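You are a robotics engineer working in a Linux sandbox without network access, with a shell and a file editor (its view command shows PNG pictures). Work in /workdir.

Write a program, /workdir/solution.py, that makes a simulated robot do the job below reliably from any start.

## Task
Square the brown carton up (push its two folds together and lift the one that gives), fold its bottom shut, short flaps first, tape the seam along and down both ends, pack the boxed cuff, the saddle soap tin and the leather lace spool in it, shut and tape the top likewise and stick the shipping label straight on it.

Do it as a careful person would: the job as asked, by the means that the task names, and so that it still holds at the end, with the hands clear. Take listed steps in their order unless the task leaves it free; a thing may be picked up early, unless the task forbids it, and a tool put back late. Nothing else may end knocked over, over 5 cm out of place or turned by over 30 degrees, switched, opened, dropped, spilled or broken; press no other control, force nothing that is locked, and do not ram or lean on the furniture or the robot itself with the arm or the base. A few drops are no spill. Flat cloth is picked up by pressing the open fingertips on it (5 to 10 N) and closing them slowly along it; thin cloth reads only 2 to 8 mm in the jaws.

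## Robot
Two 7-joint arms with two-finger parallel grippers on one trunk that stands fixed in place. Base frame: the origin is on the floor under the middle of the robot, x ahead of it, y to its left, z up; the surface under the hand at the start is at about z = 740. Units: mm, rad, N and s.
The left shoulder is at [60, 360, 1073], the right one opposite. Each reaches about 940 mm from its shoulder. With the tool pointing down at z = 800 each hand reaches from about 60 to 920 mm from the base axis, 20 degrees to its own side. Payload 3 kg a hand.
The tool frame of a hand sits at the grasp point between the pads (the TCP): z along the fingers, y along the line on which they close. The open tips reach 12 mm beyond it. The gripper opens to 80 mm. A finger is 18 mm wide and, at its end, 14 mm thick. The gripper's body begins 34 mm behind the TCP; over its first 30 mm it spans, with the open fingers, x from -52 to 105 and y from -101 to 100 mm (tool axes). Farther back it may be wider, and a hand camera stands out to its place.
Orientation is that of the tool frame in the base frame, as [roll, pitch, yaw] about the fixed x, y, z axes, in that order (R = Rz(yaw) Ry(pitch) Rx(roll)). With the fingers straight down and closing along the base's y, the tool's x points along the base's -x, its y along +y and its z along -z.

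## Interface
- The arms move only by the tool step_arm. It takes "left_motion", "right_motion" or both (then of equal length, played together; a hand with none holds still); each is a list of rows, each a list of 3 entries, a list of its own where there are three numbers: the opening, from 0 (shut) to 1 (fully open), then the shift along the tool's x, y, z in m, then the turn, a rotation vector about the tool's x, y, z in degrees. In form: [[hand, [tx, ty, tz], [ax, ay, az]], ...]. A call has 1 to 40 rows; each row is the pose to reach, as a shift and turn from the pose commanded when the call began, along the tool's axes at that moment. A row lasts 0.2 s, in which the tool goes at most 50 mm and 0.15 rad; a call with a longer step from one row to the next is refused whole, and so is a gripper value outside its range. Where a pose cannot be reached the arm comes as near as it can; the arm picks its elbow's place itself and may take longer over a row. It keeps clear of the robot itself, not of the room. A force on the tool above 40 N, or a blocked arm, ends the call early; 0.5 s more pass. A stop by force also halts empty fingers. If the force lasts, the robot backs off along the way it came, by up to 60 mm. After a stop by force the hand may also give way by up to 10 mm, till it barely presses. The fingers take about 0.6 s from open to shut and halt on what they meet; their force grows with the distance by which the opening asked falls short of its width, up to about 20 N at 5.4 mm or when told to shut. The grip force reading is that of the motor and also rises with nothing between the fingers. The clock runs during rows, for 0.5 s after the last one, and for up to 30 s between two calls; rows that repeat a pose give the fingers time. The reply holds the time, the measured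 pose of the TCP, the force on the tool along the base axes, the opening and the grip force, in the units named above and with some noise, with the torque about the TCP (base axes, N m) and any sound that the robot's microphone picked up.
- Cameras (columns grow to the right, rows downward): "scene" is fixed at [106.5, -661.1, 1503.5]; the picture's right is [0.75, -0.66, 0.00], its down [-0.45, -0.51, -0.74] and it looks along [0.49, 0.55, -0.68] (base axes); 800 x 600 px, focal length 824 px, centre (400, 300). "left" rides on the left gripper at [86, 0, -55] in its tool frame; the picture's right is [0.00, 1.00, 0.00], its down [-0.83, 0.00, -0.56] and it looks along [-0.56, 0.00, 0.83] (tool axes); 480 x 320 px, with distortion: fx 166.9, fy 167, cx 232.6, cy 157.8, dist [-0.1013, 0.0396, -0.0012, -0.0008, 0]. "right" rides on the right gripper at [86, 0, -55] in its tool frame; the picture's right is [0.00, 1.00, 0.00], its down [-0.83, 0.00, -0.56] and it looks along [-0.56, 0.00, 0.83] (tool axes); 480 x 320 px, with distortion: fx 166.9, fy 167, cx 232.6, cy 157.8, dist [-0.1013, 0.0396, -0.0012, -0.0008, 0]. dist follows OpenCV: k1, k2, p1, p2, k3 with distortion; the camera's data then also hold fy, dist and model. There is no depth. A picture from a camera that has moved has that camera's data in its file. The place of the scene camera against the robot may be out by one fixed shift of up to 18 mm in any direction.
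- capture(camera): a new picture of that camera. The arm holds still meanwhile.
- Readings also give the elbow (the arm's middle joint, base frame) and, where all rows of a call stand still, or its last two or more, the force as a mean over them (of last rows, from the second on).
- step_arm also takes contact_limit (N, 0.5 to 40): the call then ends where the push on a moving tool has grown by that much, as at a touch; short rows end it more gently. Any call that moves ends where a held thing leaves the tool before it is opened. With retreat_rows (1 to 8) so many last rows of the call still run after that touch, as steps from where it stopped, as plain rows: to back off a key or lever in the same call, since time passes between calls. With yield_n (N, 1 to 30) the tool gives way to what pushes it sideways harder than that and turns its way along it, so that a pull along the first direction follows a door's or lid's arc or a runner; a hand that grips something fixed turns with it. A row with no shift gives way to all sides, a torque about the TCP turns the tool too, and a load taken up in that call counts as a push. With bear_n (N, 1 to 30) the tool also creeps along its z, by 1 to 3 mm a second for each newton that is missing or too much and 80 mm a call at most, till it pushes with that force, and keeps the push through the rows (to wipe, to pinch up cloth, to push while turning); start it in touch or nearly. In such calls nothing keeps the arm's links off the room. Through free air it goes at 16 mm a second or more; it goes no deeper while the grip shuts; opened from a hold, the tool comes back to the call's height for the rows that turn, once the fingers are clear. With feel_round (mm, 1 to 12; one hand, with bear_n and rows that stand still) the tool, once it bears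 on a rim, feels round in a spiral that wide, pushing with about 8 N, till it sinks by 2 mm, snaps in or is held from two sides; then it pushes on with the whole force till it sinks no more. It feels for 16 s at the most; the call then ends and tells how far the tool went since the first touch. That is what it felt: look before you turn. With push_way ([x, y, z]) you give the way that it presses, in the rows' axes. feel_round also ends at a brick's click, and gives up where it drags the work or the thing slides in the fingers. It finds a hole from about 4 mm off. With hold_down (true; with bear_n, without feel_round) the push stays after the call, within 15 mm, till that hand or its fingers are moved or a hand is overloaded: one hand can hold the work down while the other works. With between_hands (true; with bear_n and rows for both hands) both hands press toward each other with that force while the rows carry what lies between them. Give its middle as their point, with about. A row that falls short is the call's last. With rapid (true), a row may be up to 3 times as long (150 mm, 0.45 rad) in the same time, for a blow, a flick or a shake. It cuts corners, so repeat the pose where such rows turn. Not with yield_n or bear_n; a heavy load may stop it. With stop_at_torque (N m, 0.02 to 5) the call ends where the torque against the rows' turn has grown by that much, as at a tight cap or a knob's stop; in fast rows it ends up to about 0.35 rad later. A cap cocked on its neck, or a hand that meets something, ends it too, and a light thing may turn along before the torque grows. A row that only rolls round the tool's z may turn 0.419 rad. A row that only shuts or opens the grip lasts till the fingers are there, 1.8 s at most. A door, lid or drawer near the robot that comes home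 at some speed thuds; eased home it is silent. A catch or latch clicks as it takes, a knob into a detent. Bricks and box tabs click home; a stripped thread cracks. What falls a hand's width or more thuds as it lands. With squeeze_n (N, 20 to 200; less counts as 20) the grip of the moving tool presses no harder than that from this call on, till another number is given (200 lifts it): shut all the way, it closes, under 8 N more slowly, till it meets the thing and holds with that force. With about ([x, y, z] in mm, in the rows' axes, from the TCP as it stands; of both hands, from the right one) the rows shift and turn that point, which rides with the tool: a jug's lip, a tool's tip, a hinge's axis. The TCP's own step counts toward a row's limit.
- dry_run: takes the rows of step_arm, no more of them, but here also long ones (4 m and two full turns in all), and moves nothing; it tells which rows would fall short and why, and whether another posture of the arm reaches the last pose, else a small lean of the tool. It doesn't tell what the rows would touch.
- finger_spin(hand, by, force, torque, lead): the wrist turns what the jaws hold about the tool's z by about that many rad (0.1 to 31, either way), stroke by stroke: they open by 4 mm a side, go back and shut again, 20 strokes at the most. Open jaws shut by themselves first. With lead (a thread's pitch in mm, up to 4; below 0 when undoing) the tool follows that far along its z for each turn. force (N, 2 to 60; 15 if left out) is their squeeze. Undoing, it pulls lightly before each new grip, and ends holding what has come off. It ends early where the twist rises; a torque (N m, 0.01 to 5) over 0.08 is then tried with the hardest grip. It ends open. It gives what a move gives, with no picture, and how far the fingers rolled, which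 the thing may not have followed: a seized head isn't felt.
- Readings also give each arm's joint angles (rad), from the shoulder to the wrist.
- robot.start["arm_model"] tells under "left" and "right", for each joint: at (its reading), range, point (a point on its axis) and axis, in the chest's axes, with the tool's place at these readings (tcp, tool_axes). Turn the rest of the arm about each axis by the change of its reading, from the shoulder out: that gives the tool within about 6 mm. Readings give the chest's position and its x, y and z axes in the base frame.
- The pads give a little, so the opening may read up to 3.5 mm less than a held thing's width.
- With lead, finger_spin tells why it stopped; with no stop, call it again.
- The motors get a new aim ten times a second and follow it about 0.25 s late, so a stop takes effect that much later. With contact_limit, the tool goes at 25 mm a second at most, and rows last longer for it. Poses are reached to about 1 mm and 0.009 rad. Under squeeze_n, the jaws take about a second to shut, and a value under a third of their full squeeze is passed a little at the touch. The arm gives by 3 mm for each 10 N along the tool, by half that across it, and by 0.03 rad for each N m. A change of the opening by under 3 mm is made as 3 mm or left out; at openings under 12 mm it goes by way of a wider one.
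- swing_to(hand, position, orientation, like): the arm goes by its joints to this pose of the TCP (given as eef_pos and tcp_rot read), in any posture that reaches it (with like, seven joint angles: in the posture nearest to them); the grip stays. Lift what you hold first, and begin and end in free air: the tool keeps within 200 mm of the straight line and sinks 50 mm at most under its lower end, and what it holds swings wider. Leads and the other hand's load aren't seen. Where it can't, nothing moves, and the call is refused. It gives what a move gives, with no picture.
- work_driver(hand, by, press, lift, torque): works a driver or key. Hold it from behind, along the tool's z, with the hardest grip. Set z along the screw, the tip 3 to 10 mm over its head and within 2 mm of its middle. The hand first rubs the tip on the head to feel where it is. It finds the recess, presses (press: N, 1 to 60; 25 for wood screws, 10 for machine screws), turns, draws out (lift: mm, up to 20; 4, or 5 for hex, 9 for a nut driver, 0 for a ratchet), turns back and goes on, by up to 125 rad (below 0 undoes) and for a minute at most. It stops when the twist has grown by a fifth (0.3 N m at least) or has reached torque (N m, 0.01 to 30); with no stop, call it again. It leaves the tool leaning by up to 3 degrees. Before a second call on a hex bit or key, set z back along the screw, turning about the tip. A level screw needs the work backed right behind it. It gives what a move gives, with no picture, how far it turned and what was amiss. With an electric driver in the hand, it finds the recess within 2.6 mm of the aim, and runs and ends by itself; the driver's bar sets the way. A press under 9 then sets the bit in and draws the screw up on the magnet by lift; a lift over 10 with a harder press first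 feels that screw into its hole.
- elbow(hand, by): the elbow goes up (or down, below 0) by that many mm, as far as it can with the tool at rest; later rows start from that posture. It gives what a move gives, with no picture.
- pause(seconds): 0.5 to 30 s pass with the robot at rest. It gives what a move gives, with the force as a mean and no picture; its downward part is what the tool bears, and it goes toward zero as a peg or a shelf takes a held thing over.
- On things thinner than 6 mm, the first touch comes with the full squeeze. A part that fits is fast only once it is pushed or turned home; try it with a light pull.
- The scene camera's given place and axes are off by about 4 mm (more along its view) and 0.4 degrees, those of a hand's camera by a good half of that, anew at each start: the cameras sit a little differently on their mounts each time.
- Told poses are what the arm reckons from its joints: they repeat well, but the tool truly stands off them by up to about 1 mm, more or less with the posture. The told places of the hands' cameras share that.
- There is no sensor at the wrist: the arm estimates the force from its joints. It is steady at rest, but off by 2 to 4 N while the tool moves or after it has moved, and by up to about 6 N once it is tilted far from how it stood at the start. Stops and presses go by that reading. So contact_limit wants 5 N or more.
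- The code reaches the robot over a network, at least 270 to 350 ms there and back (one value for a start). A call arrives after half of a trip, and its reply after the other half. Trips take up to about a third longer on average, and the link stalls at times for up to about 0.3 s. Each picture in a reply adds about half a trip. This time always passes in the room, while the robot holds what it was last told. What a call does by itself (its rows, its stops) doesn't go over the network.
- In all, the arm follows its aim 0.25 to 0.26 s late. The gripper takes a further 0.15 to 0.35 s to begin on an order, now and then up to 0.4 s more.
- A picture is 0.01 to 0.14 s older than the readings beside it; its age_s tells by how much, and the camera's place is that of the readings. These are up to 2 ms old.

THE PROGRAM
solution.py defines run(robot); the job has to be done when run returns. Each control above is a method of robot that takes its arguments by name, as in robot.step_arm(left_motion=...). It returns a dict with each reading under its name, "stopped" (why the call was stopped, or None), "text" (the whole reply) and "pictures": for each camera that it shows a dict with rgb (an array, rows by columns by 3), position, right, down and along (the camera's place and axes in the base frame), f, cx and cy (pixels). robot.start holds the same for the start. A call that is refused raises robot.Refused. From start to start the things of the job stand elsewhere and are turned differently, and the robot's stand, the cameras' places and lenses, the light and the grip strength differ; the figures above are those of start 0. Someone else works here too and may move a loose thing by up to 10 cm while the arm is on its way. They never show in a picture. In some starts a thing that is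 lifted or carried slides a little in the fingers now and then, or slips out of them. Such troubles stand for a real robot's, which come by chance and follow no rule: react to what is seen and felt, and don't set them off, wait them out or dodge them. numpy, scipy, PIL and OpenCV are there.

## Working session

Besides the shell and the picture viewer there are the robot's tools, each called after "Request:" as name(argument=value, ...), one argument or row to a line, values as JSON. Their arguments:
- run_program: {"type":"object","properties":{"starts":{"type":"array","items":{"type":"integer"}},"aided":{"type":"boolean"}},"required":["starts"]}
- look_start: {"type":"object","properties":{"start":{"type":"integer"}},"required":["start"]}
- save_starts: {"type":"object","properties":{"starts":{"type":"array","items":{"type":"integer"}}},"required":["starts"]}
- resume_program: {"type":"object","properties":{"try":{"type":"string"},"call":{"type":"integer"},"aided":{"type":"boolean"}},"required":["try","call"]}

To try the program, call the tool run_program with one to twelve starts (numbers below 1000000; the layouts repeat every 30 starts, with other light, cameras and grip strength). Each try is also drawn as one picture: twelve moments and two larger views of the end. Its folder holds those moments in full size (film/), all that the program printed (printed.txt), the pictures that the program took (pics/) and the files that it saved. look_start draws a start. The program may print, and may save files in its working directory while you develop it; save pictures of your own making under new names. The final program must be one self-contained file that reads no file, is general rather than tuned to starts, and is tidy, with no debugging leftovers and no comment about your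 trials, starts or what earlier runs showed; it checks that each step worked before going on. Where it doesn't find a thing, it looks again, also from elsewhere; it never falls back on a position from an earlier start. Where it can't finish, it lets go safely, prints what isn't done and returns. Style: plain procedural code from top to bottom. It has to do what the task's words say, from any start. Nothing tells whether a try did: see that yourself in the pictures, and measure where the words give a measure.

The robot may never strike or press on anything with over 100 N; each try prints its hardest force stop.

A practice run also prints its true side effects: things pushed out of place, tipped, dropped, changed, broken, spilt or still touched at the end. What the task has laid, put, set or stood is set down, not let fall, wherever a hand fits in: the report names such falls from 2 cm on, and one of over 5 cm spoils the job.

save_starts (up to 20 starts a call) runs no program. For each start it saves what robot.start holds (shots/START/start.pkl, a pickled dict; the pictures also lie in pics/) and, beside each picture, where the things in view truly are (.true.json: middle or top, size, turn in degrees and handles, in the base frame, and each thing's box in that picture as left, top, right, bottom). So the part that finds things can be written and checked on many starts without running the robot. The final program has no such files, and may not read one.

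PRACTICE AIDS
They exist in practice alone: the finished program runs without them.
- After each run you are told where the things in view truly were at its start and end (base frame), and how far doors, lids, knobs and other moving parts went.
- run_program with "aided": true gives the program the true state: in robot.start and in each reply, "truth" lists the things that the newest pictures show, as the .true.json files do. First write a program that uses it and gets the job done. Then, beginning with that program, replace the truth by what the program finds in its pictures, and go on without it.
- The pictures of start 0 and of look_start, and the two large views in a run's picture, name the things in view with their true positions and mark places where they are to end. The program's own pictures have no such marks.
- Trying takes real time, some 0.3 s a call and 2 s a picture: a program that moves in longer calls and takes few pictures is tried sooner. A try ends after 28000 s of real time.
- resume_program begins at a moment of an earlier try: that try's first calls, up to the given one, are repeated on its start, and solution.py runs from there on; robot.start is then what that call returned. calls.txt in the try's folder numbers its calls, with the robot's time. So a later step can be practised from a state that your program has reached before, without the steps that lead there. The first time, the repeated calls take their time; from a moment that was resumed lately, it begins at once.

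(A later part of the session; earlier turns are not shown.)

```bash
cd /workdir; wc -l src/*.py; cat src/3_job.py
```

```text
  288 src/1_base.py
  446 src/2_sight.py
  919 src/3_job.py
 1653 total
# ---------------------------------------------------------------- the goods

DEPTHS = {CUFF: (10, 3), TIN: (10, 3), SPOOL: (17, 3)}  # grasp heights under the top; the spool is best held by its core
HAND_OUTLINE = np.array(
    [(x, y, z) for x in (-9, 9) for y in (-54, -40, 40, 54) for z in (12, -10)]
    + [(x, y, z) for x in (-31, 31) for y in (-104, 104) for z in (-34, -110)]
    + [(-52, 0, -43), (108, 0, -48), (108, 0, -80)]
    + [(60 * cos(a), 60 * sin(a), -200) for a in range(0, 360, 45)], float)


def outside_block(points, centre, along, half, top):
    """How far points lie outside an upright block."""
    offset = points - centre
    over = np.column_stack([np.abs(offset @ along) - half[0], np.abs(offset @ np.cross(Z, along)) - half[1],
                            points[:, 2] - top])
    return np.linalg.norm(np.maximum(over, 0), axis=1) + np.minimum(over.max(axis=1), 0)


def room_for_hand(p, R, name, room):
    """The least distance from the open hand to the things round the named one."""
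    points = p + HAND_OUTLINE @ R.T
    foot, back = room["leaflet"]
    spare_cartons = vec(room["front"] + BENCH_DEPTH + 124, room["left"] - 190, TABLE)
    gaps = [((foot - points) @ back + 0.72 * (points[:, 2] - TABLE)).min() * 0.81 + 10,
            outside_block(points, spare_cartons, X, (126, 186), TABLE + 42).min(),
            room["left"] + 50 - (p - 420 * R[:, 2])[1]]  # the wrist and the wall beside the table
    for other, (centre, along) in room["goods"].items():
        if other != name:
            length, width, height = GOODS[other]
            gaps.append(outside_block(points, centre, along, (length / 2, width / 2), TABLE + height).min())
    if room["box"]:
        gaps.append(outside_block(points, *room["box"], (HALF_LONG + 5, HALF_WIDE + 50), TABLE + 180).min())
    else:
        gaps.append(outside_block(points, *room["flat"], (FLAT_LONG / 2, FLAT_WIDE / 2), FLAT_TOP).min() + 8)
    return min(gaps)


def goods_tool(yaw, lean, roll=0):
    """Fingers down and closing across the yaw, leaning about their closing line and rolled about the other."""
    return rot(Z, yaw) @ rot(X, roll) @ rot(Y, lean) @ DOWN


def halfway_round(goal, lean):
    """The left hand's orientation halfway to the goal, on the way that unwinds the wrist."""
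    wound = np.degrees(now["left_joint angles"][6]) + yaw_of(place("left") - BASE["left"])
    yaw = wound + wrap(yaw_of(facing("left")[:, 1]) - 90 - wound)
    return goods_tool((yaw + wrap(yaw_of(goal[:, 1]) - 90)) / 2, lean)


def backed_off(p, R, distance):
    return p - distance * R[:, 2], R


def choose_grasp(name, room, leans, blocked):
    """The best grasp that keeps clear of the neighbours, suits the arm and is unlike those that were blocked."""
    centre, along = room["goods"][name]
    (length, width, height), depths = GOODS[name], DEPTHS[name]
    yaws = [yaw_of(along), yaw_of(-along)] if length > width else range(-90, 91, 15)
    options = []
    for yaw, lean, roll, depth in itertools.product(yaws, leans, (0, -15, 15), depths):
        p, R = level(centre, TABLE + height - depth), goods_tool(yaw, lean, roll)
        score = min(room_for_hand(p, R, name, room), 14) + depth / 3
        score -= abs(yaw) / 45 + 5 * (abs(yaw) > 135) + (abs(lean - leans[0]) + abs(roll)) / 8
        score -= 20 * sum(apart(p, other) < 10 and abs(R[:, 1] @ closing) > cos(40) for other, closing in blocked)
        if (p + HAND_OUTLINE @ R.T)[:, 2].min() > TABLE + 1:
            options.append((score, p, R, lean))
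    for _, p, R, lean in sorted(options, key=lambda option: -option[0]):
        if posture("left", [backed_off(p, R, 110), (p + 42 * Z, R), (p, R)])[0] < 0.3:
            return p, R, lean
    raise Unfinished(f"the {name} is out of reach")


def holds_goods():
    return 32 < gap("left") < 60


def pick_up(name, room, leans):
    """Take one of the goods in the left hand and lift it a little. Returns the grasp."""
    blocked = []
    for _ in range(8):
        expected = room["goods"][name]
        p, R, lean = choose_grasp(name, room, leans, blocked)
        if np.linalg.norm(p - place("left")) > 160 or np.trace(facing("left").T @ R) < 2.5:
            hover("left", [backed_off(p, R, 110), (p, R)], 1, TABLE + 230)
        go("left", (*backed_off(p, R, 110), 1), rest=1)
        if not still_there(name, room):
            continue
        centre, along = room["goods"][name]
        turn = wrap(yaw_of(along) - yaw_of(expected[1]), 180)
        if apart(centre, p) > 8 or abs(turn) > 8:
            continue
        p, R = level(centre, p[2]), rot(Z, turn) @ R
        if go("left", backed_off(p, R, 55)) and go("left", p, step=12, contact_limit=10):
            grip("left", 0)
            go("left", p + 42 * Z, step=15, rest=1)
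            if holds_goods():
                return p, R, lean
            if gap("left") > 10:
                touch("left", p)
            grip("left", 1)
        else:
            blocked.append((p, R[:, 1]))
        go("left", backed_off(p, R, 110))
    raise Unfinished(f"the {name} could not be picked up")


def put_down(p, R):
    """Lower what the left hand holds till it stands, let go and back off."""
    go("left", (p + 12 * Z, R))
    touch("left", p - 3 * Z)
    grip("left", 1)
    go("left", backed_off(p, R, 110), rest=1)


def stand_spool_up(guess, room):
    """Take the spool that lies on its side, tip it most of the way over and let it settle on a flange."""
    sighting = locate(look("left", level(guess, TABLE + 25), 210), FALLEN_SPOOL, guess, 40, range(0, 180, 10))
    if sighting.match < 0.65:
        return
    p = level(sighting.centre, TABLE + 25)

    def trouble(pose):
        return posture("left", [backed_off(*pose, 110), pose])[0] - min(room_for_hand(*pose, SPOOL, room), 10) / 10

    taking = min(((p, goods_tool(yaw_of(way * sighting.along), -12)) for way in (1, -1)), key=trouble)
    yaw = yaw_of(-taking[1][:, 0])
    tipped = min(((p + 6 * Z, goods_tool(yaw + turn, 50)) for turn in (0, -30, 30, -60, 60, -90, 90)), key=trouble)
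    hover("left", [backed_off(*taking, 110), taking, tipped], 1, TABLE + 230)
    go("left", backed_off(*taking, 110), backed_off(*taking, 55))
    if go("left", p, step=12, contact_limit=10):
        grip("left", 0)
        go("left", p + 20 * Z, (p + 20 * Z, tipped[1]), step=15, turn=0.1)
        touch("left", p + 2 * Z)
        grip("left", 1)
    p, R = backed_off(place("left"), facing("left"), 50)
    go("left", p, p + 100 * Z)


def set_aside(name, spot, room):
    """Carry one of the goods, low over the table, to a spot."""
    for _ in range(4):
        from_p, _, lean = pick_up(name, room, (20, 34, 0, -20))
        p, R = level(spot, from_p[2]), goods_tool(0, lean)
        go("left", ((from_p + p) / 2 + 42 * Z, halfway_round(R, lean)), (p + 42 * Z, R), step=25, turn=0.1)
        if not holds_goods():
            find_goods(room)
            continue
        put_down(p, R)
        room["goods"][name] = (level(spot, TABLE), X)
        if still_there(name, room):
            return
    raise Unfinished(f"the {name} could not be set aside")


def clear_the_bench(room):
    """Stand the goods in a row along the table's left edge, out of the way of the hands."""
    near_to_far = sorted(GOODS, key=lambda name: room["goods"][name][0][0])
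    for name in sorted(GOODS, key=lambda name: -room["goods"][name][0][1]):
        set_aside(name, vec(room["front"] + 85 + 120 * near_to_far.index(name), room["left"] - 62, 0), room)


# ---------------------------------------------------------------- squaring the carton

def pressing_poses(centre, yaw):
    """Both hands with their shut tips on the flat carton, on a line through its middle."""
    poses = []
    for hand in HANDS:
        out = rot(Z, yaw) @ SIDE[hand]
        poses.append((level(centre + 98 * out, FLAT_TOP + 14), tool(-Z * cos(12) - out * sin(12), out), 0))
    return poses


def before_leaflet(room, y, distance):
    """The place at this y that lies that far in front of the leaflet's foot, or as near to it as suits the arms."""
    foot, back = room["leaflet"]
    return vec(np.clip(foot[0] - (y - foot[1]) * back[1] / back[0] - distance, 430, 490), y, TABLE)


def slide_flat(room):
    """Slide and turn the flat carton under both hands till it lies clear of everything, its folds left and right."""
    gun, nose = room["gun"]
    goal = before_leaflet(room, max(room["middle"] + 80, (gun + 195 * nose)[1] + 310, room["label"][0][1] + 390), 200)
    for _ in range(8):
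        centre, along = room["flat"] = find_flat(room)
        turn = wrap(-90 - yaw_of(along))
        if apart(centre, goal) < 15 and abs(turn) < 3:
            return
        stroke = np.clip(turn, -60, 60)
        end = goal - np.interp(abs(turn), (15, 55), (0, 50)) * X
        start = pressing_poses(centre, -stroke / 2)
        hover_both(list(zip(start, pressing_poses(end, stroke / 2))), 0, TABLE + 230)
        together([[(p + 12 * Z, R) for p, R, _ in start]])
        sunk = []
        for hand, (p, _, _) in zip(HANDS, start):
            touch(hand, p - 10 * Z)
            sunk.append((place(hand)[2] - 2.5 - p[2]) * Z)
        way = []
        for share in np.linspace(0, 1, 9):
            middle = centre + (end - centre) * vec(min(1, 2.5 * share), share, 0)
            way.append([(p + low, R) for (p, R, _), low in zip(pressing_poses(middle, stroke * (share - 0.5)), sunk)])
        log("sunk", sunk[0][2].round(1), sunk[1][2].round(1), gap("left"), gap("right"))
        if min(low[2] for low in sunk) > -9:
            together(way, step=12)
            room["flat"] = (end, rot(Z, stroke) @ along)
        move({hand: [place(hand) + 100 * Z] for hand in HANDS})
    raise Unfinished("the flat carton could not be laid straight")


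def open_flat(room):
    """Stop the left fold with one hand, push the right fold toward it and carry it up and over."""
    centre, along = room["flat"]
    centre = level(centre, TABLE)
    stop, upright = centre - 205 * along + 13.5 * Z, tool(-Z, -along)
    hook = (centre + 173 * along + 30 * Z, tool(-0.16 * along - Z, np.cross(along, Z)))
    hover_both([[(stop, upright)], [hook]], 0.5, TABLE + 230)
    move({"left": [(stop + 60 * Z, None, 0.6), stop + 12 * Z], "right": [hook[0] + 60 * Z, hook[0]]})
    if not (go("left", stop, stop + 16 * along, step=5) and touch("right", hook[0] - 20 * Z, 5)):
        return
    go("right", place("right") + Z)
    if not touch("right", place("right") - 30 * along, 10):
        return
    stop, hinge = stop + 16 * along, place("right") - 150 * along

    def arc(angle):
        squeeze = np.interp(angle, (20, 24, 76, 82), (4, 2, 2, 6))
        return hinge + (150 - squeeze) * (along * cos(angle) + Z * sin(angle))

    def giving_way(angle):
        lean = np.interp(angle, (36, 66), (0, 22))
        return stop - 10 * sin(lean) * along + 7 * sin(lean) * Z, tool(along * sin(lean) - Z * cos(lean), -along)

    if not together([(giving_way(a), arc(a)) for a in [*range(0, 21, 2), *range(22, 83, 3)]], step=9, rest=2):
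        return
    trace("open")
    go("left", place("left") - 20 * along + 40 * Z, place("left") - 60 * along + 70 * X + 150 * Z,
       (place("left") - 100 * along + 80 * X + 260 * Z, upright))
    go("right", *map(arc, [*range(86, 135, 4), 136]))
    wait(12)
    go("right", *[arc(a) + (2 if a > 92 else 11) * Z for a in range(130, 79, -5)])
    go("right", place("right") + 40 * Z + 40 * along)


def square_up(room):
    """Open the flat carton into a tube that lies on the table."""
    slide_flat(room)
    calibrate("left", FLAT, *room["flat"], 440)
    for _ in range(4):
        slide_flat(room)
        open_flat(room)
        for hand in HANDS:
            rise(hand)
        centre, along = room["flat"]
        room["box"] = (centre - 50 * along, along)
        if find_box(room, LYING, FLAT)[0] is LYING:
            return
        room["flat"], room["box"] = room["box"], None
    raise Unfinished("the carton would not open")


# ---------------------------------------------------------------- turning the carton

def squeeze_poses(point, across, back, half, tilt=14):
    """Both hands, nearly level, with their tips on opposite walls and their cameras toward `back`."""
    poses = []
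    for hand in HANDS:
        inward = -across * np.sign(across @ SIDE[hand])
        poses.append((point - inward * (half + 12 * cos(tilt) + 9 * sin(tilt)),
                      tool(inward * cos(tilt) - back * sin(tilt), back)))
    return poses


def quarter_turn(start, end, axis, half, corners, offset, first_roll):
    """Squeeze the carton between the hands, lift it and turn it by a right angle about a level axis.

    start and end are the middle of its walls; corners and offset (where it is held) count from there.
    If the hold is lost on the way, the hands stop and leave it.
    """
    back = rot(axis, first_roll) @ Z
    askew = wrap(90 - yaw_of(axis), 180)

    def held(angle, lift, clear=-3.5):
        Q = rot(Z, askew * angle / 90) @ rot(axis, angle)
        middle = start + (end - start) * angle / 90
        middle[2] = TABLE + lift - min(Q[2] @ corner for corner in corners)
        return squeeze_poses(middle + Q @ offset, Q @ axis, Q @ back, half + clear)

    def squeeze():
        return np.linalg.norm(place("left") - place("right")) - np.linalg.norm(aim["left"][0] - aim["right"][0])

    hover_both(list(zip(held(0, 110, 60), held(0, 0), held(90, 0))), 0.8)
    together([held(0, 110, 60), held(0, 10, 30), held(0, 0, 10)])
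    together([held(0, 0)], step=4, rest=2)
    firm = max(squeeze() - 3.3, 3)
    for angle in range(0, 91, 15):
        if not together([held(max(0, angle - 7), 14), held(angle, 14)], step=12, turn=0.09, rest=1) or squeeze() < firm:
            trace(f"lost at {angle}")
            together([held(angle, 14, 35)], step=10)
            break
    else:
        together([held(90, -2)], step=4, rest=2)
        together([held(90, 0, 35)], step=10)
    move({hand: [place(hand) + 130 * Z + 25 * SIDE[hand]] for hand in HANDS})


def block_corners(*spans):
    return [sum(parts) for parts in itertools.product(*spans)]


def stand_bottom_up(room):
    """Stand the lying tube on its far flaps."""
    for _ in range(5):
        if find_box(room, LYING, STANDING)[0] is STANDING:
            return
        centre, along = room["box"]
        ahead = np.cross(Z, along)
        corners = block_corners((-126 * ahead, 126 * ahead), (-79 * Z, 79 * Z))
        quarter_turn(centre, room["spot"], -along, HALF_LONG + CARD / 2, corners, 25 * Z, -38)
        room["box"] = (room["spot"], along)
    raise Unfinished("the carton could not be stood on end")


def turn_upright(room):
    """Turn the carton from its open flaps over its far end onto its taped bottom."""
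    for before, after in ((BOTTOM_UP, ON_ITS_END), (ON_ITS_END, UPRIGHT)):
        for _ in range(5):
            if find_box(room, before, after)[0] is after:
< truncated lines 332-596 >
...nd(droop, 1))

    press = top - 45 * along
    hover("left", [(press, tool(-Z, -along))], 0.8)
    go("left", press + 58 * Z)
    go("left", (press + 36 * Z, None, 0.7), (press + 21 * Z, None, 0.5), (press + 14 * Z, None, 0.4), step=6, rest=3)
    go("left", press + 6 * Z, step=3, rest=2)
    trace("held")

    def roll(stretch, poses):
        heard.clear()
        go("right", *poses, step=4, turn=0.04, rest=3)
        if "rip" in " ".join(heard):
            taped.add(stretch)
        trace(stretch, ["right"])
        return stretch in taped

    def roll_on_wall(stretch, end, depth, heights, pitch):
        """The gun gives in the jaws, so the roller is pushed in deeper till the tape is heard to take."""
        for depth in (depth, depth + 2.5, depth + 5):
            if roll(stretch, roller(end, *[(end * depth, up, pitch) for up in heights])):
                break
        return depth

    go("right", *roller(1, (-20, 50, 100), (-20, -40, 100)), step=20)
    depth = roll_on_wall("far end", 1, 0, [-40], 100)
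    roll_on_wall("far edge", 1, depth + 1.5, [-40, -14], 100)
    roll("first half", roller(1, (-14, -6, 100), (-14, 8, 102), (-3, 14, 104), (10, 8, 108), (65, 8, 110)))
    if droop > 3:
        # With the roller pressed on the seam, the hand can turn itself straight on the handle.
        droop = 0
        go("right", *roller(1, (65, 7, 110)), turn=0.03, rest=2)
        trace("straight", ["right"])
        droop = gun_droop()
        log("droop", round(droop, 1))

    # The first stretch of tape holds the flaps. The left hand makes way and then steadies the carton from the side.
    steady = top + 30 * along + 62 * left + 7 * Z, tool(-left - 1.2 * Z, left)
    go("left", press + 25 * Z, press + 40 * left + 50 * Z, press + 150 * left + 120 * Z)
    swing("left", steady[0] + 80 * left + 110 * Z, steady[1], [steady])
    roll("second half", roller(1, (85, 8, 85), (110, 8, 60), (160, 8, 45)))
    go("left", (steady[0] + 30 * Z, None, 0.8))
    go("left", steady[0], step=6, rest=2)
    roll("last stretch", roller(-1, (-5, 8, 40), (10, 9, 38), (21, 3, 36), (21, -12, 34), (14, -20, 34)))
    depth = roll_on_wall("near edge", -1, -1, [-22], 34)
    roll_on_wall("near end", -1, depth, [-22, -38], 34)
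    roll("cut", roller(-1, (4, -38, 42), (4, -38, 53), (40, -38, 53)))
    go("left", steady[0] + 70 * Z + 30 * left, steady[0] + 150 * Z + 100 * left)
    park("left")
    go("right", *roller(-1, (40, 20, 55), (0, 50, 65), (-80, 50, 85)), aside, step=20)
    put_gun_back(room)
    return taped


def flaps_stand(room, mid, wanted, otherwise):
    """Tells whether the (short, long) flaps stand nearer to the wanted angles than to the others."""
    shapes = [open_carton(mid, *angles) for angles in (wanted, otherwise)]
    return find_box(room, *shapes)[0] is shapes[0]


def shut_and_tape(room, mid, spread):
    """Fold the four flaps that stand up, the short ones first, and tape them."""
    swivel(room, mid, 0, spread, Y)
    for _ in range(3):
        fold_short_flaps(*room["box"], mid)
        if flaps_stand(room, mid, (92, -spread), (0, -spread)):
            break
    else:
        raise Unfinished("the short flaps would not stay in")
    swivel(room, mid, 92, spread, X)
    for _ in range(3):
        fold_long_flaps(*room["box"], mid, spread)
        if flaps_stand(room, mid, (92, 46), (92, -spread)):
            break
    else:
        raise Unfinished("the long flaps would not fold")
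    taped = set()
    for _ in range(2):
        taped |= tape_seam(room, mid)
        log("sounds missing", STRETCHES - taped)
        if flaps_stand(room, mid, (90, 90), (92, 46)) and taped >= STRETCHES:
            return
    raise Unfinished("the tape would not go on")


# ---------------------------------------------------------------- packing

PACKING_LEAN, OVER_FLAPS = 28, TABLE + 235


def set_down_inside(name, spot, R, room):
    """Carry one of the goods into the carton and stand it on a spot. Tells whether it was let go there."""
    from_p, from_R, lean = pick_up(name, room, (PACKING_LEAN,))
    p = spot + (from_p[2] - TABLE) * Z
    beside = vec(p[0], room["box"][0][1] + 260, 0)
    if from_p[1] < beside[1]:
        beside = from_p
    way = [(from_p + 42 * Z, from_R), (level(beside, from_p[2] + 42), from_R), (level(beside, OVER_FLAPS), from_R),
           (level((beside + p) / 2, OVER_FLAPS), halfway_round(R, lean)), (level(p, OVER_FLAPS), R)]
    if not go("left", *way[1:], step=25, turn=0.1) and holds_goods():
        # The wrist has come to an end, so the arm takes another posture.
        rise("left", OVER_FLAPS)
        go("left", way[3], way[2], step=25, turn=0.1)
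        hover("left", [way[4], (p, R)])
        go("left", way[4], step=25)
    let_go_inside = False
    if holds_goods():
        go("left", p + 6 * Z, step=8, contact_limit=10)
        trace("in")
        if place("left")[2] < p[2] + 24:
            touch("left", p - 18 * Z)
            trace(f"down {place('left')[2] - p[2]:.1f}")
            let_go_inside = holds_goods()
            grip("left", 0.95)
    go("left", level(place("left"), OVER_FLAPS), step=20)
    if holds_goods():
        go("left", *way[-2::-1], step=25, turn=0.1)
        if holds_goods():
            put_down(from_p, from_R)
    return let_go_inside


def push_to_middle(p, R, astray):
    """Close the jaws on a thing that stands astray in the carton and bring it to p, out of the short flaps' way."""
    start = p + 3 * unit(astray)
    hover("left", [(level(start, OVER_FLAPS), R), (start, R)], 0.95, OVER_FLAPS)
    if go("left", start, step=8, contact_limit=10):
        grip("left", 0)
        go("left", p, step=2, rest=2)
        grip("left", 0.95)
    trace("pushed")
    go("left", level(place("left"), OVER_FLAPS), step=20)


def look_inside(name, height, taken, room):
    """Look into the carton for one of the goods, standing at this height and not at the taken places."""
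    (centre, along), picture = room["box"], find_box(room, SPREAD_OPEN)[1]
    if apart(room["box"][0], centre) < 10:  # a flap that the hand has brushed shifts the outline across
        room["box"] = (centre + along * ((room["box"][0] - centre) @ along), along)
    sighting = locate_goods(picture, name, room["box"][0], 70, on_bench(room, taken), height)
    log("inside", name, (sighting.centre - room["box"][0]).round(), round(sighting.match, 2))
    return sighting


def pack_one(name, offset, R, height, taken, room):
    """Get one of the goods into the carton, this far left of its middle. Returns how it is seen there."""
    stood = room["goods"][name][0]
    for _ in range(6):
        centre, along = room["box"]
        spot = level(centre + offset * np.cross(Z, along), height)
        let_go_inside = set_down_inside(name, spot, rot(Z, yaw_of(along)) @ R, room)
        over_carton = apart(place("left"), centre) < 200
        sighting = look_inside(name, height, taken, room)
        if sighting.match > SURE or let_go_inside:
            return sighting
        try:
            find_goods(room)
        except Unfinished:
            need(over_carton, f"the {name} has slipped and is lost")
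            return sighting  # it slipped over the carton and is not on the table, so it lies inside
        if apart(room["goods"][name][0], room["box"][0]) < 270:
            # It has fallen so close by that the carton has to make way for the hand.
            swivel(room, MID_ON_BOTTOM, 0, SPREAD, X, 140)
            set_aside(name, stood, room)
        swivel(room, MID_ON_BOTTOM, 0, SPREAD, X)
    raise Unfinished(f"the {name} could not be packed")


def pack(room):
    """Lay the cuff on the carton's floor, then stand the tin and the spool on it. The hand only fits in lengthwise."""
    park("right")
    need(find_box(room, SPREAD_OPEN, UPRIGHT)[0] is SPREAD_OPEN, "the long flaps would not stay spread")
    height, offset, taken = TABLE + CARD + 0.5, 0, []
    for name, from_last, limits in ((CUFF, 0, (-12, -12)), (TIN, -27, (-41, -36)), (SPOOL, 56, (13, 30))):
        offset = np.clip(offset + from_last, *limits)
        R = goods_tool(-90 * np.sign(offset), PACKING_LEAN)
        sighting = pack_one(name, offset, R, height, taken, room)
        del room["goods"][name]
        for _ in range(2):
            centre, along = room["box"]
            astray = along * ((sighting.centre - centre) @ along)
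            if name != CUFF and sighting.match > SURE and 5 < np.linalg.norm(astray) < 20:
                push_to_middle(level(sighting.centre - astray, height + 20), rot(Z, yaw_of(along)) @ R, astray)
                sighting = look_inside(name, height, taken, room)
        if sighting.match > SURE:
            offset = (sighting.centre - room["box"][0]) @ np.cross(Z, room["box"][1])
        if name == CUFF:
            height += GOODS[CUFF][2]
        else:
            taken.append((sighting.centre, 35))


# ---------------------------------------------------------------- the label

def tab_pose(fold, along, roll, bend=62, jaws=0, pitch=62):
    """The right hand with the edge of the label's end tab, bent up from the fold, in the middle of its rear pad."""
    slope, normal = along * cos(pitch) - Z * sin(pitch), along * sin(pitch) + Z * cos(pitch)
    edge = fold + TAB * (Z * sin(bend) - along * cos(bend))
    return edge + jaws / 2 * normal, tool(slope, np.cross(along, Z)) @ rot(Y, roll), jaws / 80


def label_approach(label):
    """The fold of the label on the feeder, its direction, and the roll of the hand that suits the arm there."""
    middle, along = label
    fold = level(middle - (LABEL_LONG / 2 - TAB - 1) * along, LABEL_TOP)

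    def strain(roll):
        p, R, _ = tab_pose(fold, along, roll)
        cost, q = posture("right", [(p - 25 * Z, R), (p - 30 * along + 130 * Z, R)])
        return cost + max(0, 0.45 - abs(q[5])) + abs(roll) / 400

    return fold, along, min((-35, -25, -15, 0, 15, 25, 35), key=strain)


def peel_label(room):
    """Lift the overhanging end of the label with one finger, pinch it and peel the label off the feeder."""
    for _ in range(5):
        expected = room["label"][0]
        room["label"] = find_label(room, expected, 190, 110)
        if apart(room["label"][0], expected) > 20:
            continue
        fold, along, roll = label_approach(room["label"])
        lifting = [tab_pose(fold + bend / 13 * Z, along, roll, bend, 38) for bend in (0, 13, 26, 39)]
        p, R, opening = lifting[0]
        under, before = p - 2.5 * Z - along, p - 2.5 * Z - 10 * along
        hover("right", [(before, R), lifting[-1]], opening, TABLE + 230)
        go("right", before + 30 * Z, step=20)
        if go("right", before, step=8) and go("right", under, *lifting, step=2.5, rest=2):
            grip("right", 0)
            trace(f"label pinched roll {roll} gap {gap('right')} q={vec(*now['right_joint angles']).round(2)}")
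            if 0.05 < gap("right") < 2:
                p = place("right")
                go("right", p + 8 * Z, p - 8 * along + 28 * Z, p - 25 * along + 70 * Z, p - 30 * along + 130 * Z, step=5)
                trace(f"peeled gap {gap('right')}")
                if gap("right") > 0.05:
                    return roll
            grip("right", opening)
        go("right", place("right") - 30 * along, step=5)
    raise Unfinished("the label could not be peeled off")


def stick_label(room):
    """Lay the label along the right half of the carton's top, far end first, and press it down."""
    centre, along = room["box"]
    park("left", centre[1] + 330)
    roll = peel_label(room)
    middle = level(centre - 34 * np.cross(Z, along), MID_ON_BOTTOM + 52)
    fold = middle - (LABEL_LONG / 2 - TAB) * along

    def laying(angle, lift=0):
        swung = (LABEL_LONG - TAB) * (Z * sin(angle) + along * (1 - cos(angle)))
        return tab_pose(fold + swung + lift * Z, along, roll)

    hover("right", [laying(68, 60), laying(68), laying(0)], height=FREE - 40)
    go("right", laying(68, 20), step=15, rest=3)
    go("right", *[laying(angle, -2) for angle in range(63, -1, -9)], step=5, rest=4)
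    trace("laid")
    # The front finger comes down on the label and holds it while the rear one pulls off the glue.
    p, R, _ = tab_pose(fold, along, roll, 24 + abs(roll) / 7, 56, 96)
    go("right", tab_pose(fold, along, roll, 60, 16, 68), tab_pose(fold, along, roll, 52, 30, 78),
       tab_pose(fold, along, roll, 40, 50, 88), (p, R, 0.7), step=2.5, turn=0.04, rest=3)
    trace("held")
    go("right", (p - 12 * along + 1.2 * Z, R, 1), step=4, rest=4)
    trace("free")
    go("right", place("right") + 110 * Z, step=15)
    hover("right", [(middle + 60 * Z, tool(-Z, -along))], 0.4, TABLE + 190)
    for offset in (43, 14, -14, -43):
        go("right", middle + offset * along + 20 * Z)
        go("right", middle + offset * along + 8 * Z, step=4, rest=3)
        trace("press")
        go("right", middle + offset * along + 20 * Z)
    rise("right")
    top = MID_ON_BOTTOM + 52
    sighting = locate(find_box(room, SHUT)[1], Shape("white", top, [slab(LABEL_LONG, LABEL_WIDE, top, top)]),
                      middle, 40, about(along, 20))
    log("label on box", (sighting.centre - middle)[:2].round(), round(yaw_of(sighting.along) - yaw_of(room["box"][1]), 1), round(sighting.match, 2))
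    need(sighting.match > SURE, "the label is not on the carton")


# ---------------------------------------------------------------- the job

def let_go(room):
    """Set down whatever a hand still holds and lift both hands clear."""
    for hand in HANDS:
        stay(hand)
        if aim[hand][2] == 0 and gap(hand) > 10:
            if hand == "left":
                touch(hand, level(place(hand), TABLE + 15))
            else:
                rise(hand, FREE + 80)
                put_gun_back(room)
        grip(hand, 1)
        rise(hand)


def run(the_robot):
    begin(the_robot)
    to_do = ["square the carton up", "shut and tape its bottom", "pack it", "shut and tape its top", "label it"]
    room = {"box": None, "goods": dict.fromkeys(GOODS)}
    try:
        survey(room)
        room["spot"] = before_leaflet(room, max(room["middle"] + 70, 70, room["label"][0][1] + 420), 200)
        clear_the_bench(room)
        square_up(room)
        stand_bottom_up(room)
        to_do.pop(0)

        shut_and_tape(room, MID_ON_FLAPS, 0)
        slide_gun(room, room["gun home"])
        to_do.pop(0)

        turn_upright(room)
        spread_long_flaps(*room["box"])
        pack(room)
        to_do.pop(0)

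        shut_and_tape(room, MID_ON_BOTTOM, SPREAD)
        to_do.pop(0)

        stick_label(room)
        to_do[0] = "put the tape gun back"
        slide_gun(room, room["gun home"])
        for hand in HANDS:
            park(hand)
        print("The carton is packed, taped and labelled.")
    except (Unfinished, robot.Refused) as trouble:
        print(f"Stopped because {trouble}. Not done: {'; '.join(to_do)}.")
        with contextlib.suppress(Unfinished, robot.Refused):
            let_go(room)
```

```bash
cd /workdir; cat src/1_base.py
```

```text
"""Square, fold, tape, pack, shut and label a carton with two arms. Lengths in mm, angles in degrees."""
import collections
import contextlib
import itertools

import cv2
import numpy as np
from scipy.optimize import least_squares, minimize
from scipy.spatial.transform import Rotation
from scipy.stats import theilslopes

X, Y, Z = np.eye(3)
HANDS = ("left", "right")
SIDE = {"left": Y, "right": -Y}
BASE = {hand: 60 * X + 360 * SIDE[hand] for hand in HANDS}
TABLE = 740.0
FREE = TABLE + 340          # height at which a hand passes over everything on the table

# The carton: half length and half width between the middles of its walls, and so on.
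HALF_LONG, HALF_WIDE, WALL, FLAP, CARD = 106.7, 76.7, 101.0, 76.0, 3.5
FLAT_LONG, FLAT_WIDE, FLAT_TOP = 360.0, 254.0, TABLE + 11
MID_ON_FLAPS = TABLE + 126  # height of the walls' middle while it stands on open flaps
MID_ON_BOTTOM = TABLE + 53  # the same while it stands on its shut bottom

robot = None
now = {}                    # the newest readings
aim = {}                    # for each hand the place, orientation and opening last commanded
heard = []                  # the sounds picked up so far


class Unfinished(Exception):
    """A step did not work and the job cannot go on."""


# ---------------------------------------------------------------- geometry

def vec(*numbers):
    return np.array(numbers, float)


def unit(v):
    return np.asarray(v, float) / np.linalg.norm(v)


def sin(degrees):
    return np.sin(np.radians(degrees))


def cos(degrees):
    return np.cos(np.radians(degrees))


def rot(axis, degrees):
    return Rotation.from_rotvec(unit(axis) * np.radians(degrees)).as_matrix()


def heading(degrees):
    return vec(cos(degrees), sin(degrees), 0)


def yaw_of(direction):
    return np.degrees(np.arctan2(direction[1], direction[0]))


def wrap(degrees, period=360):
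    return (degrees + period / 2) % period - period / 2


def level(point, height):
    return vec(point[0], point[1], height)


def apart(a, b):
    """Distance as seen from above."""
    return np.hypot(a[0] - b[0], a[1] - b[1])


def tool(fingers, camera):
    """Orientation with the fingers pointing one way and the camera standing out toward another."""
    z = unit(fingers)
    x = unit(camera - z * (camera @ z))
    return np.column_stack([x, np.cross(z, x), z])


DOWN = tool(-Z, -X)


# ---------------------------------------------------------------- arm postures

def forward(hand, q):
    """Tool pose at these joint angles, with a point and the direction of each joint's axis."""
    model = now["arm_model"][hand]
    R, shift, points, axes = np.eye(3), np.array(now["chest position"], float), [], []
    for angle, rest, point, axis in zip(q, model["at"], np.array(model["point"]), np.array(model["axis"])):
        points.append(R @ point + shift)
        axes.append(R @ axis)
        step = cv2.Rodrigues(axis * (angle - rest))[0]
        shift, R = shift + R @ (point - step @ point), R @ step
    return R @ model["tcp"] + shift, R @ np.array(model["tool_axes"]).T, np.array(points), np.array(axes)


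def solve_arm(hand, p, R, seed):
    """Joint angles near the seed that reach a pose with the elbow up and off the limits, and their cost."""
    low, high = np.array(now["arm_model"][hand]["range"]).T

    def cramp(q):
        return np.maximum(q - high + 0.4, 0) - np.maximum(low + 0.4 - q, 0)

    def residual(q):
        p0, R0 = forward(hand, q)[:2]
        return np.r_[(p0 - p) / 15, 20 * cv2.Rodrigues(R0 @ R.T)[0].ravel(), 2 * cramp(q), 0.6 * q[2]]

    def slope(q):
        p0, _, points, axes = forward(hand, q)
        return np.vstack([np.cross(axes, p0 - points).T / 15, 20 * axes.T,
                          np.diag(2.0 * (cramp(q) != 0)), 0.6 * np.eye(7)[2]])

    fit = least_squares(residual, np.clip(seed, low + 0.01, high - 0.01), slope, (low, high), max_nfev=40, ftol=1e-3)
    return fit.x, fit.cost


def posture(hand, poses):
    """The joint angles for the first of these poses from which the arm follows all of them most easily."""
    best = (np.inf, None)
    for q5, q7 in itertools.product((0, -1.7, 1.7), (-2.6, -0.8, 1.0)):
        first, worst = solve_arm(hand, *poses[0], vec(0, 0.2, 0, 2.1, q5, 0.8, q7))
        q = first
        for p, R in poses[1:]:
            if worst < best[0]:
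                before = q
                q, cost = solve_arm(hand, p, R, q)
                worst = max(worst, cost + max(0, np.abs(q - before).max() - 1.8))
        worst += 0.01 * abs(first[4]) + 0.6 * max(0, abs(first[4]) - 1.9)
        if worst < best[0]:
            best = (worst, first)
    return best


# ---------------------------------------------------------------- moving

def place(hand):
    return np.array(now[hand + "_eef_pos"], float)


def facing(hand):
    return Rotation.from_euler("xyz", now[hand + "_tcp_rot"]).as_matrix()


def force(hand):
    return np.array(now[hand + "_wrist_force"], float)


def gap(hand):
    return now[hand + "_finger_gap"]


def take_in(reply):
    now.update(reply)
    heard.extend(line for line in reply["text"].splitlines() if "heard" in line)
    return reply


def stay(hand):
    """Take the pose where the hand stands as the one commanded."""
    aim[hand] = (place(hand), facing(hand), aim[hand][2])


def begin(the_robot):
    global robot
    robot = the_robot
    now.update(robot.start)
    for hand in HANDS:
        aim[hand] = (place(hand), facing(hand), min(1.0, gap(hand) / 80))


def rows_through(ways, step, turn):
    """Cut each hand's waypoints (place, orientation, opening; None keeps one) into rows that run together."""
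    last = {hand: aim[hand] for hand in ways}
    rows = {hand: [] for hand in ways}
    for i in range(max(map(len, ways.values()))):
        goal, spin, count = {}, {}, 1
        for hand, points in ways.items():
            point = points[min(i, len(points) - 1)]
            point = point if isinstance(point, tuple) else (point,)
            goal[hand] = tuple(old if new is None else new for new, old in itertools.zip_longest(point, last[hand]))
            spin[hand] = Rotation.from_matrix(last[hand][1].T @ goal[hand][1]).as_rotvec()
            need = max(np.linalg.norm(goal[hand][0] - last[hand][0]) / step, np.linalg.norm(spin[hand]) / turn)
            count = max(count, int(np.ceil(need - 1e-6)))
        for hand in ways:
            (p0, R0, _), (p1, _, opening) = last[hand], goal[hand]
            for share in np.arange(1, count + 1) / count:
                rows[hand].append((p0 + share * (p1 - p0), R0 @ cv2.Rodrigues(share * spin[hand])[0], opening))
        last = goal
    return rows


def move(ways, step=40, turn=0.13, rest=0, **options):
    """Move one or both hands through waypoints. Tells whether they got there without being stopped."""
    rows = rows_through(ways, step, turn)
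    rows = {hand: rows[hand] + rows[hand][-1:] * rest for hand in rows}
    for first in range(0, len(rows[next(iter(rows))]), 40):
        motions = {}
        for hand in rows:
            p0, R0, _ = aim[hand]
            motions[hand + "_motion"] = [
                [float(opening), (R0.T @ (p - p0) / 1000).tolist(),
                 Rotation.from_matrix(R0.T @ R).as_rotvec(degrees=True).tolist()]
                for p, R, opening in rows[hand][first:first + 40]]
        reply = take_in(robot.step_arm(**motions, **options))
        for hand in rows:
            aim[hand] = rows[hand][first:first + 40][-1]
        fell_short = "out of reach" in reply["text"] and any(
            np.linalg.norm(place(hand) - aim[hand][0]) > 12 for hand in rows)
        if reply["stopped"] or fell_short:
            if "left the tool" in str(reply["stopped"]):
                wait(1)  # the jaws take a moment to shut on nothing
            for hand in rows:
                stay(hand)
            return False
    return True


def go(hand, *points, **options):
    return move({hand: points}, **options)


def together(pairs, **options):
    """Move both hands through waypoints given as (left, right) pairs."""
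    return move(dict(zip(HANDS, zip(*pairs))), **options)


def grip(hand, opening):
    go(hand, (None, None, opening), rest=6)


def touch(hand, goal, push=6):
    """Move slowly toward the goal. Tells whether the hand met something on the way."""
    return not go(hand, goal, step=2.5, contact_limit=push)


def wait(seconds):
    take_in(robot.pause(seconds=seconds))


def need(condition, complaint):
    if not condition:
        raise Unfinished(complaint)


def rise(hand, height=FREE):
    stay(hand)
    if place(hand)[2] < height - 5:
        go(hand, level(place(hand), height))


def swing(hand, p, R, then=()):
    """Go through free air to a pose, in a posture that also suits the poses that follow."""
    q = posture(hand, [(p, R), *then])[1]
    try:
        take_in(robot.swing_to(hand=hand, position=p.tolist(), like=q.tolist(),
                               orientation=Rotation.from_matrix(R).as_euler("xyz").tolist()))
    except robot.Refused:
        pass
    stay(hand)
    if np.linalg.norm(place(hand) - p) > 3 or np.trace(facing(hand).T @ R) < 2.999:
        need(go(hand, (p, R)), f"the {hand} hand could not get to {p.round()}")


def hover(hand, poses, opening=None, height=FREE):
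    """Bring the hand over the first of these poses, ready to go through them."""
    rise(hand, height)
    p, R = poses[0][:2]
    swing(hand, level(p, max(height, p[2])), R, [pose[:2] for pose in poses])
    if opening is not None and opening != aim[hand][2]:
        go(hand, (None, None, opening), rest=2)


def hover_both(ways, opening, height=FREE):
    """Hover with both hands, each over the first of its poses. The hand that is more in the other's way goes first."""
    for i in sorted((0, 1), key=lambda i: apart(place(HANDS[i]), ways[1 - i][0][0])):
        hover(HANDS[i], ways[i], opening, height)


def park(hand, aside=380):
    rise(hand)
    swing(hand, vec(400, 0, FREE + 20) + aside * SIDE[hand], DOWN)
```

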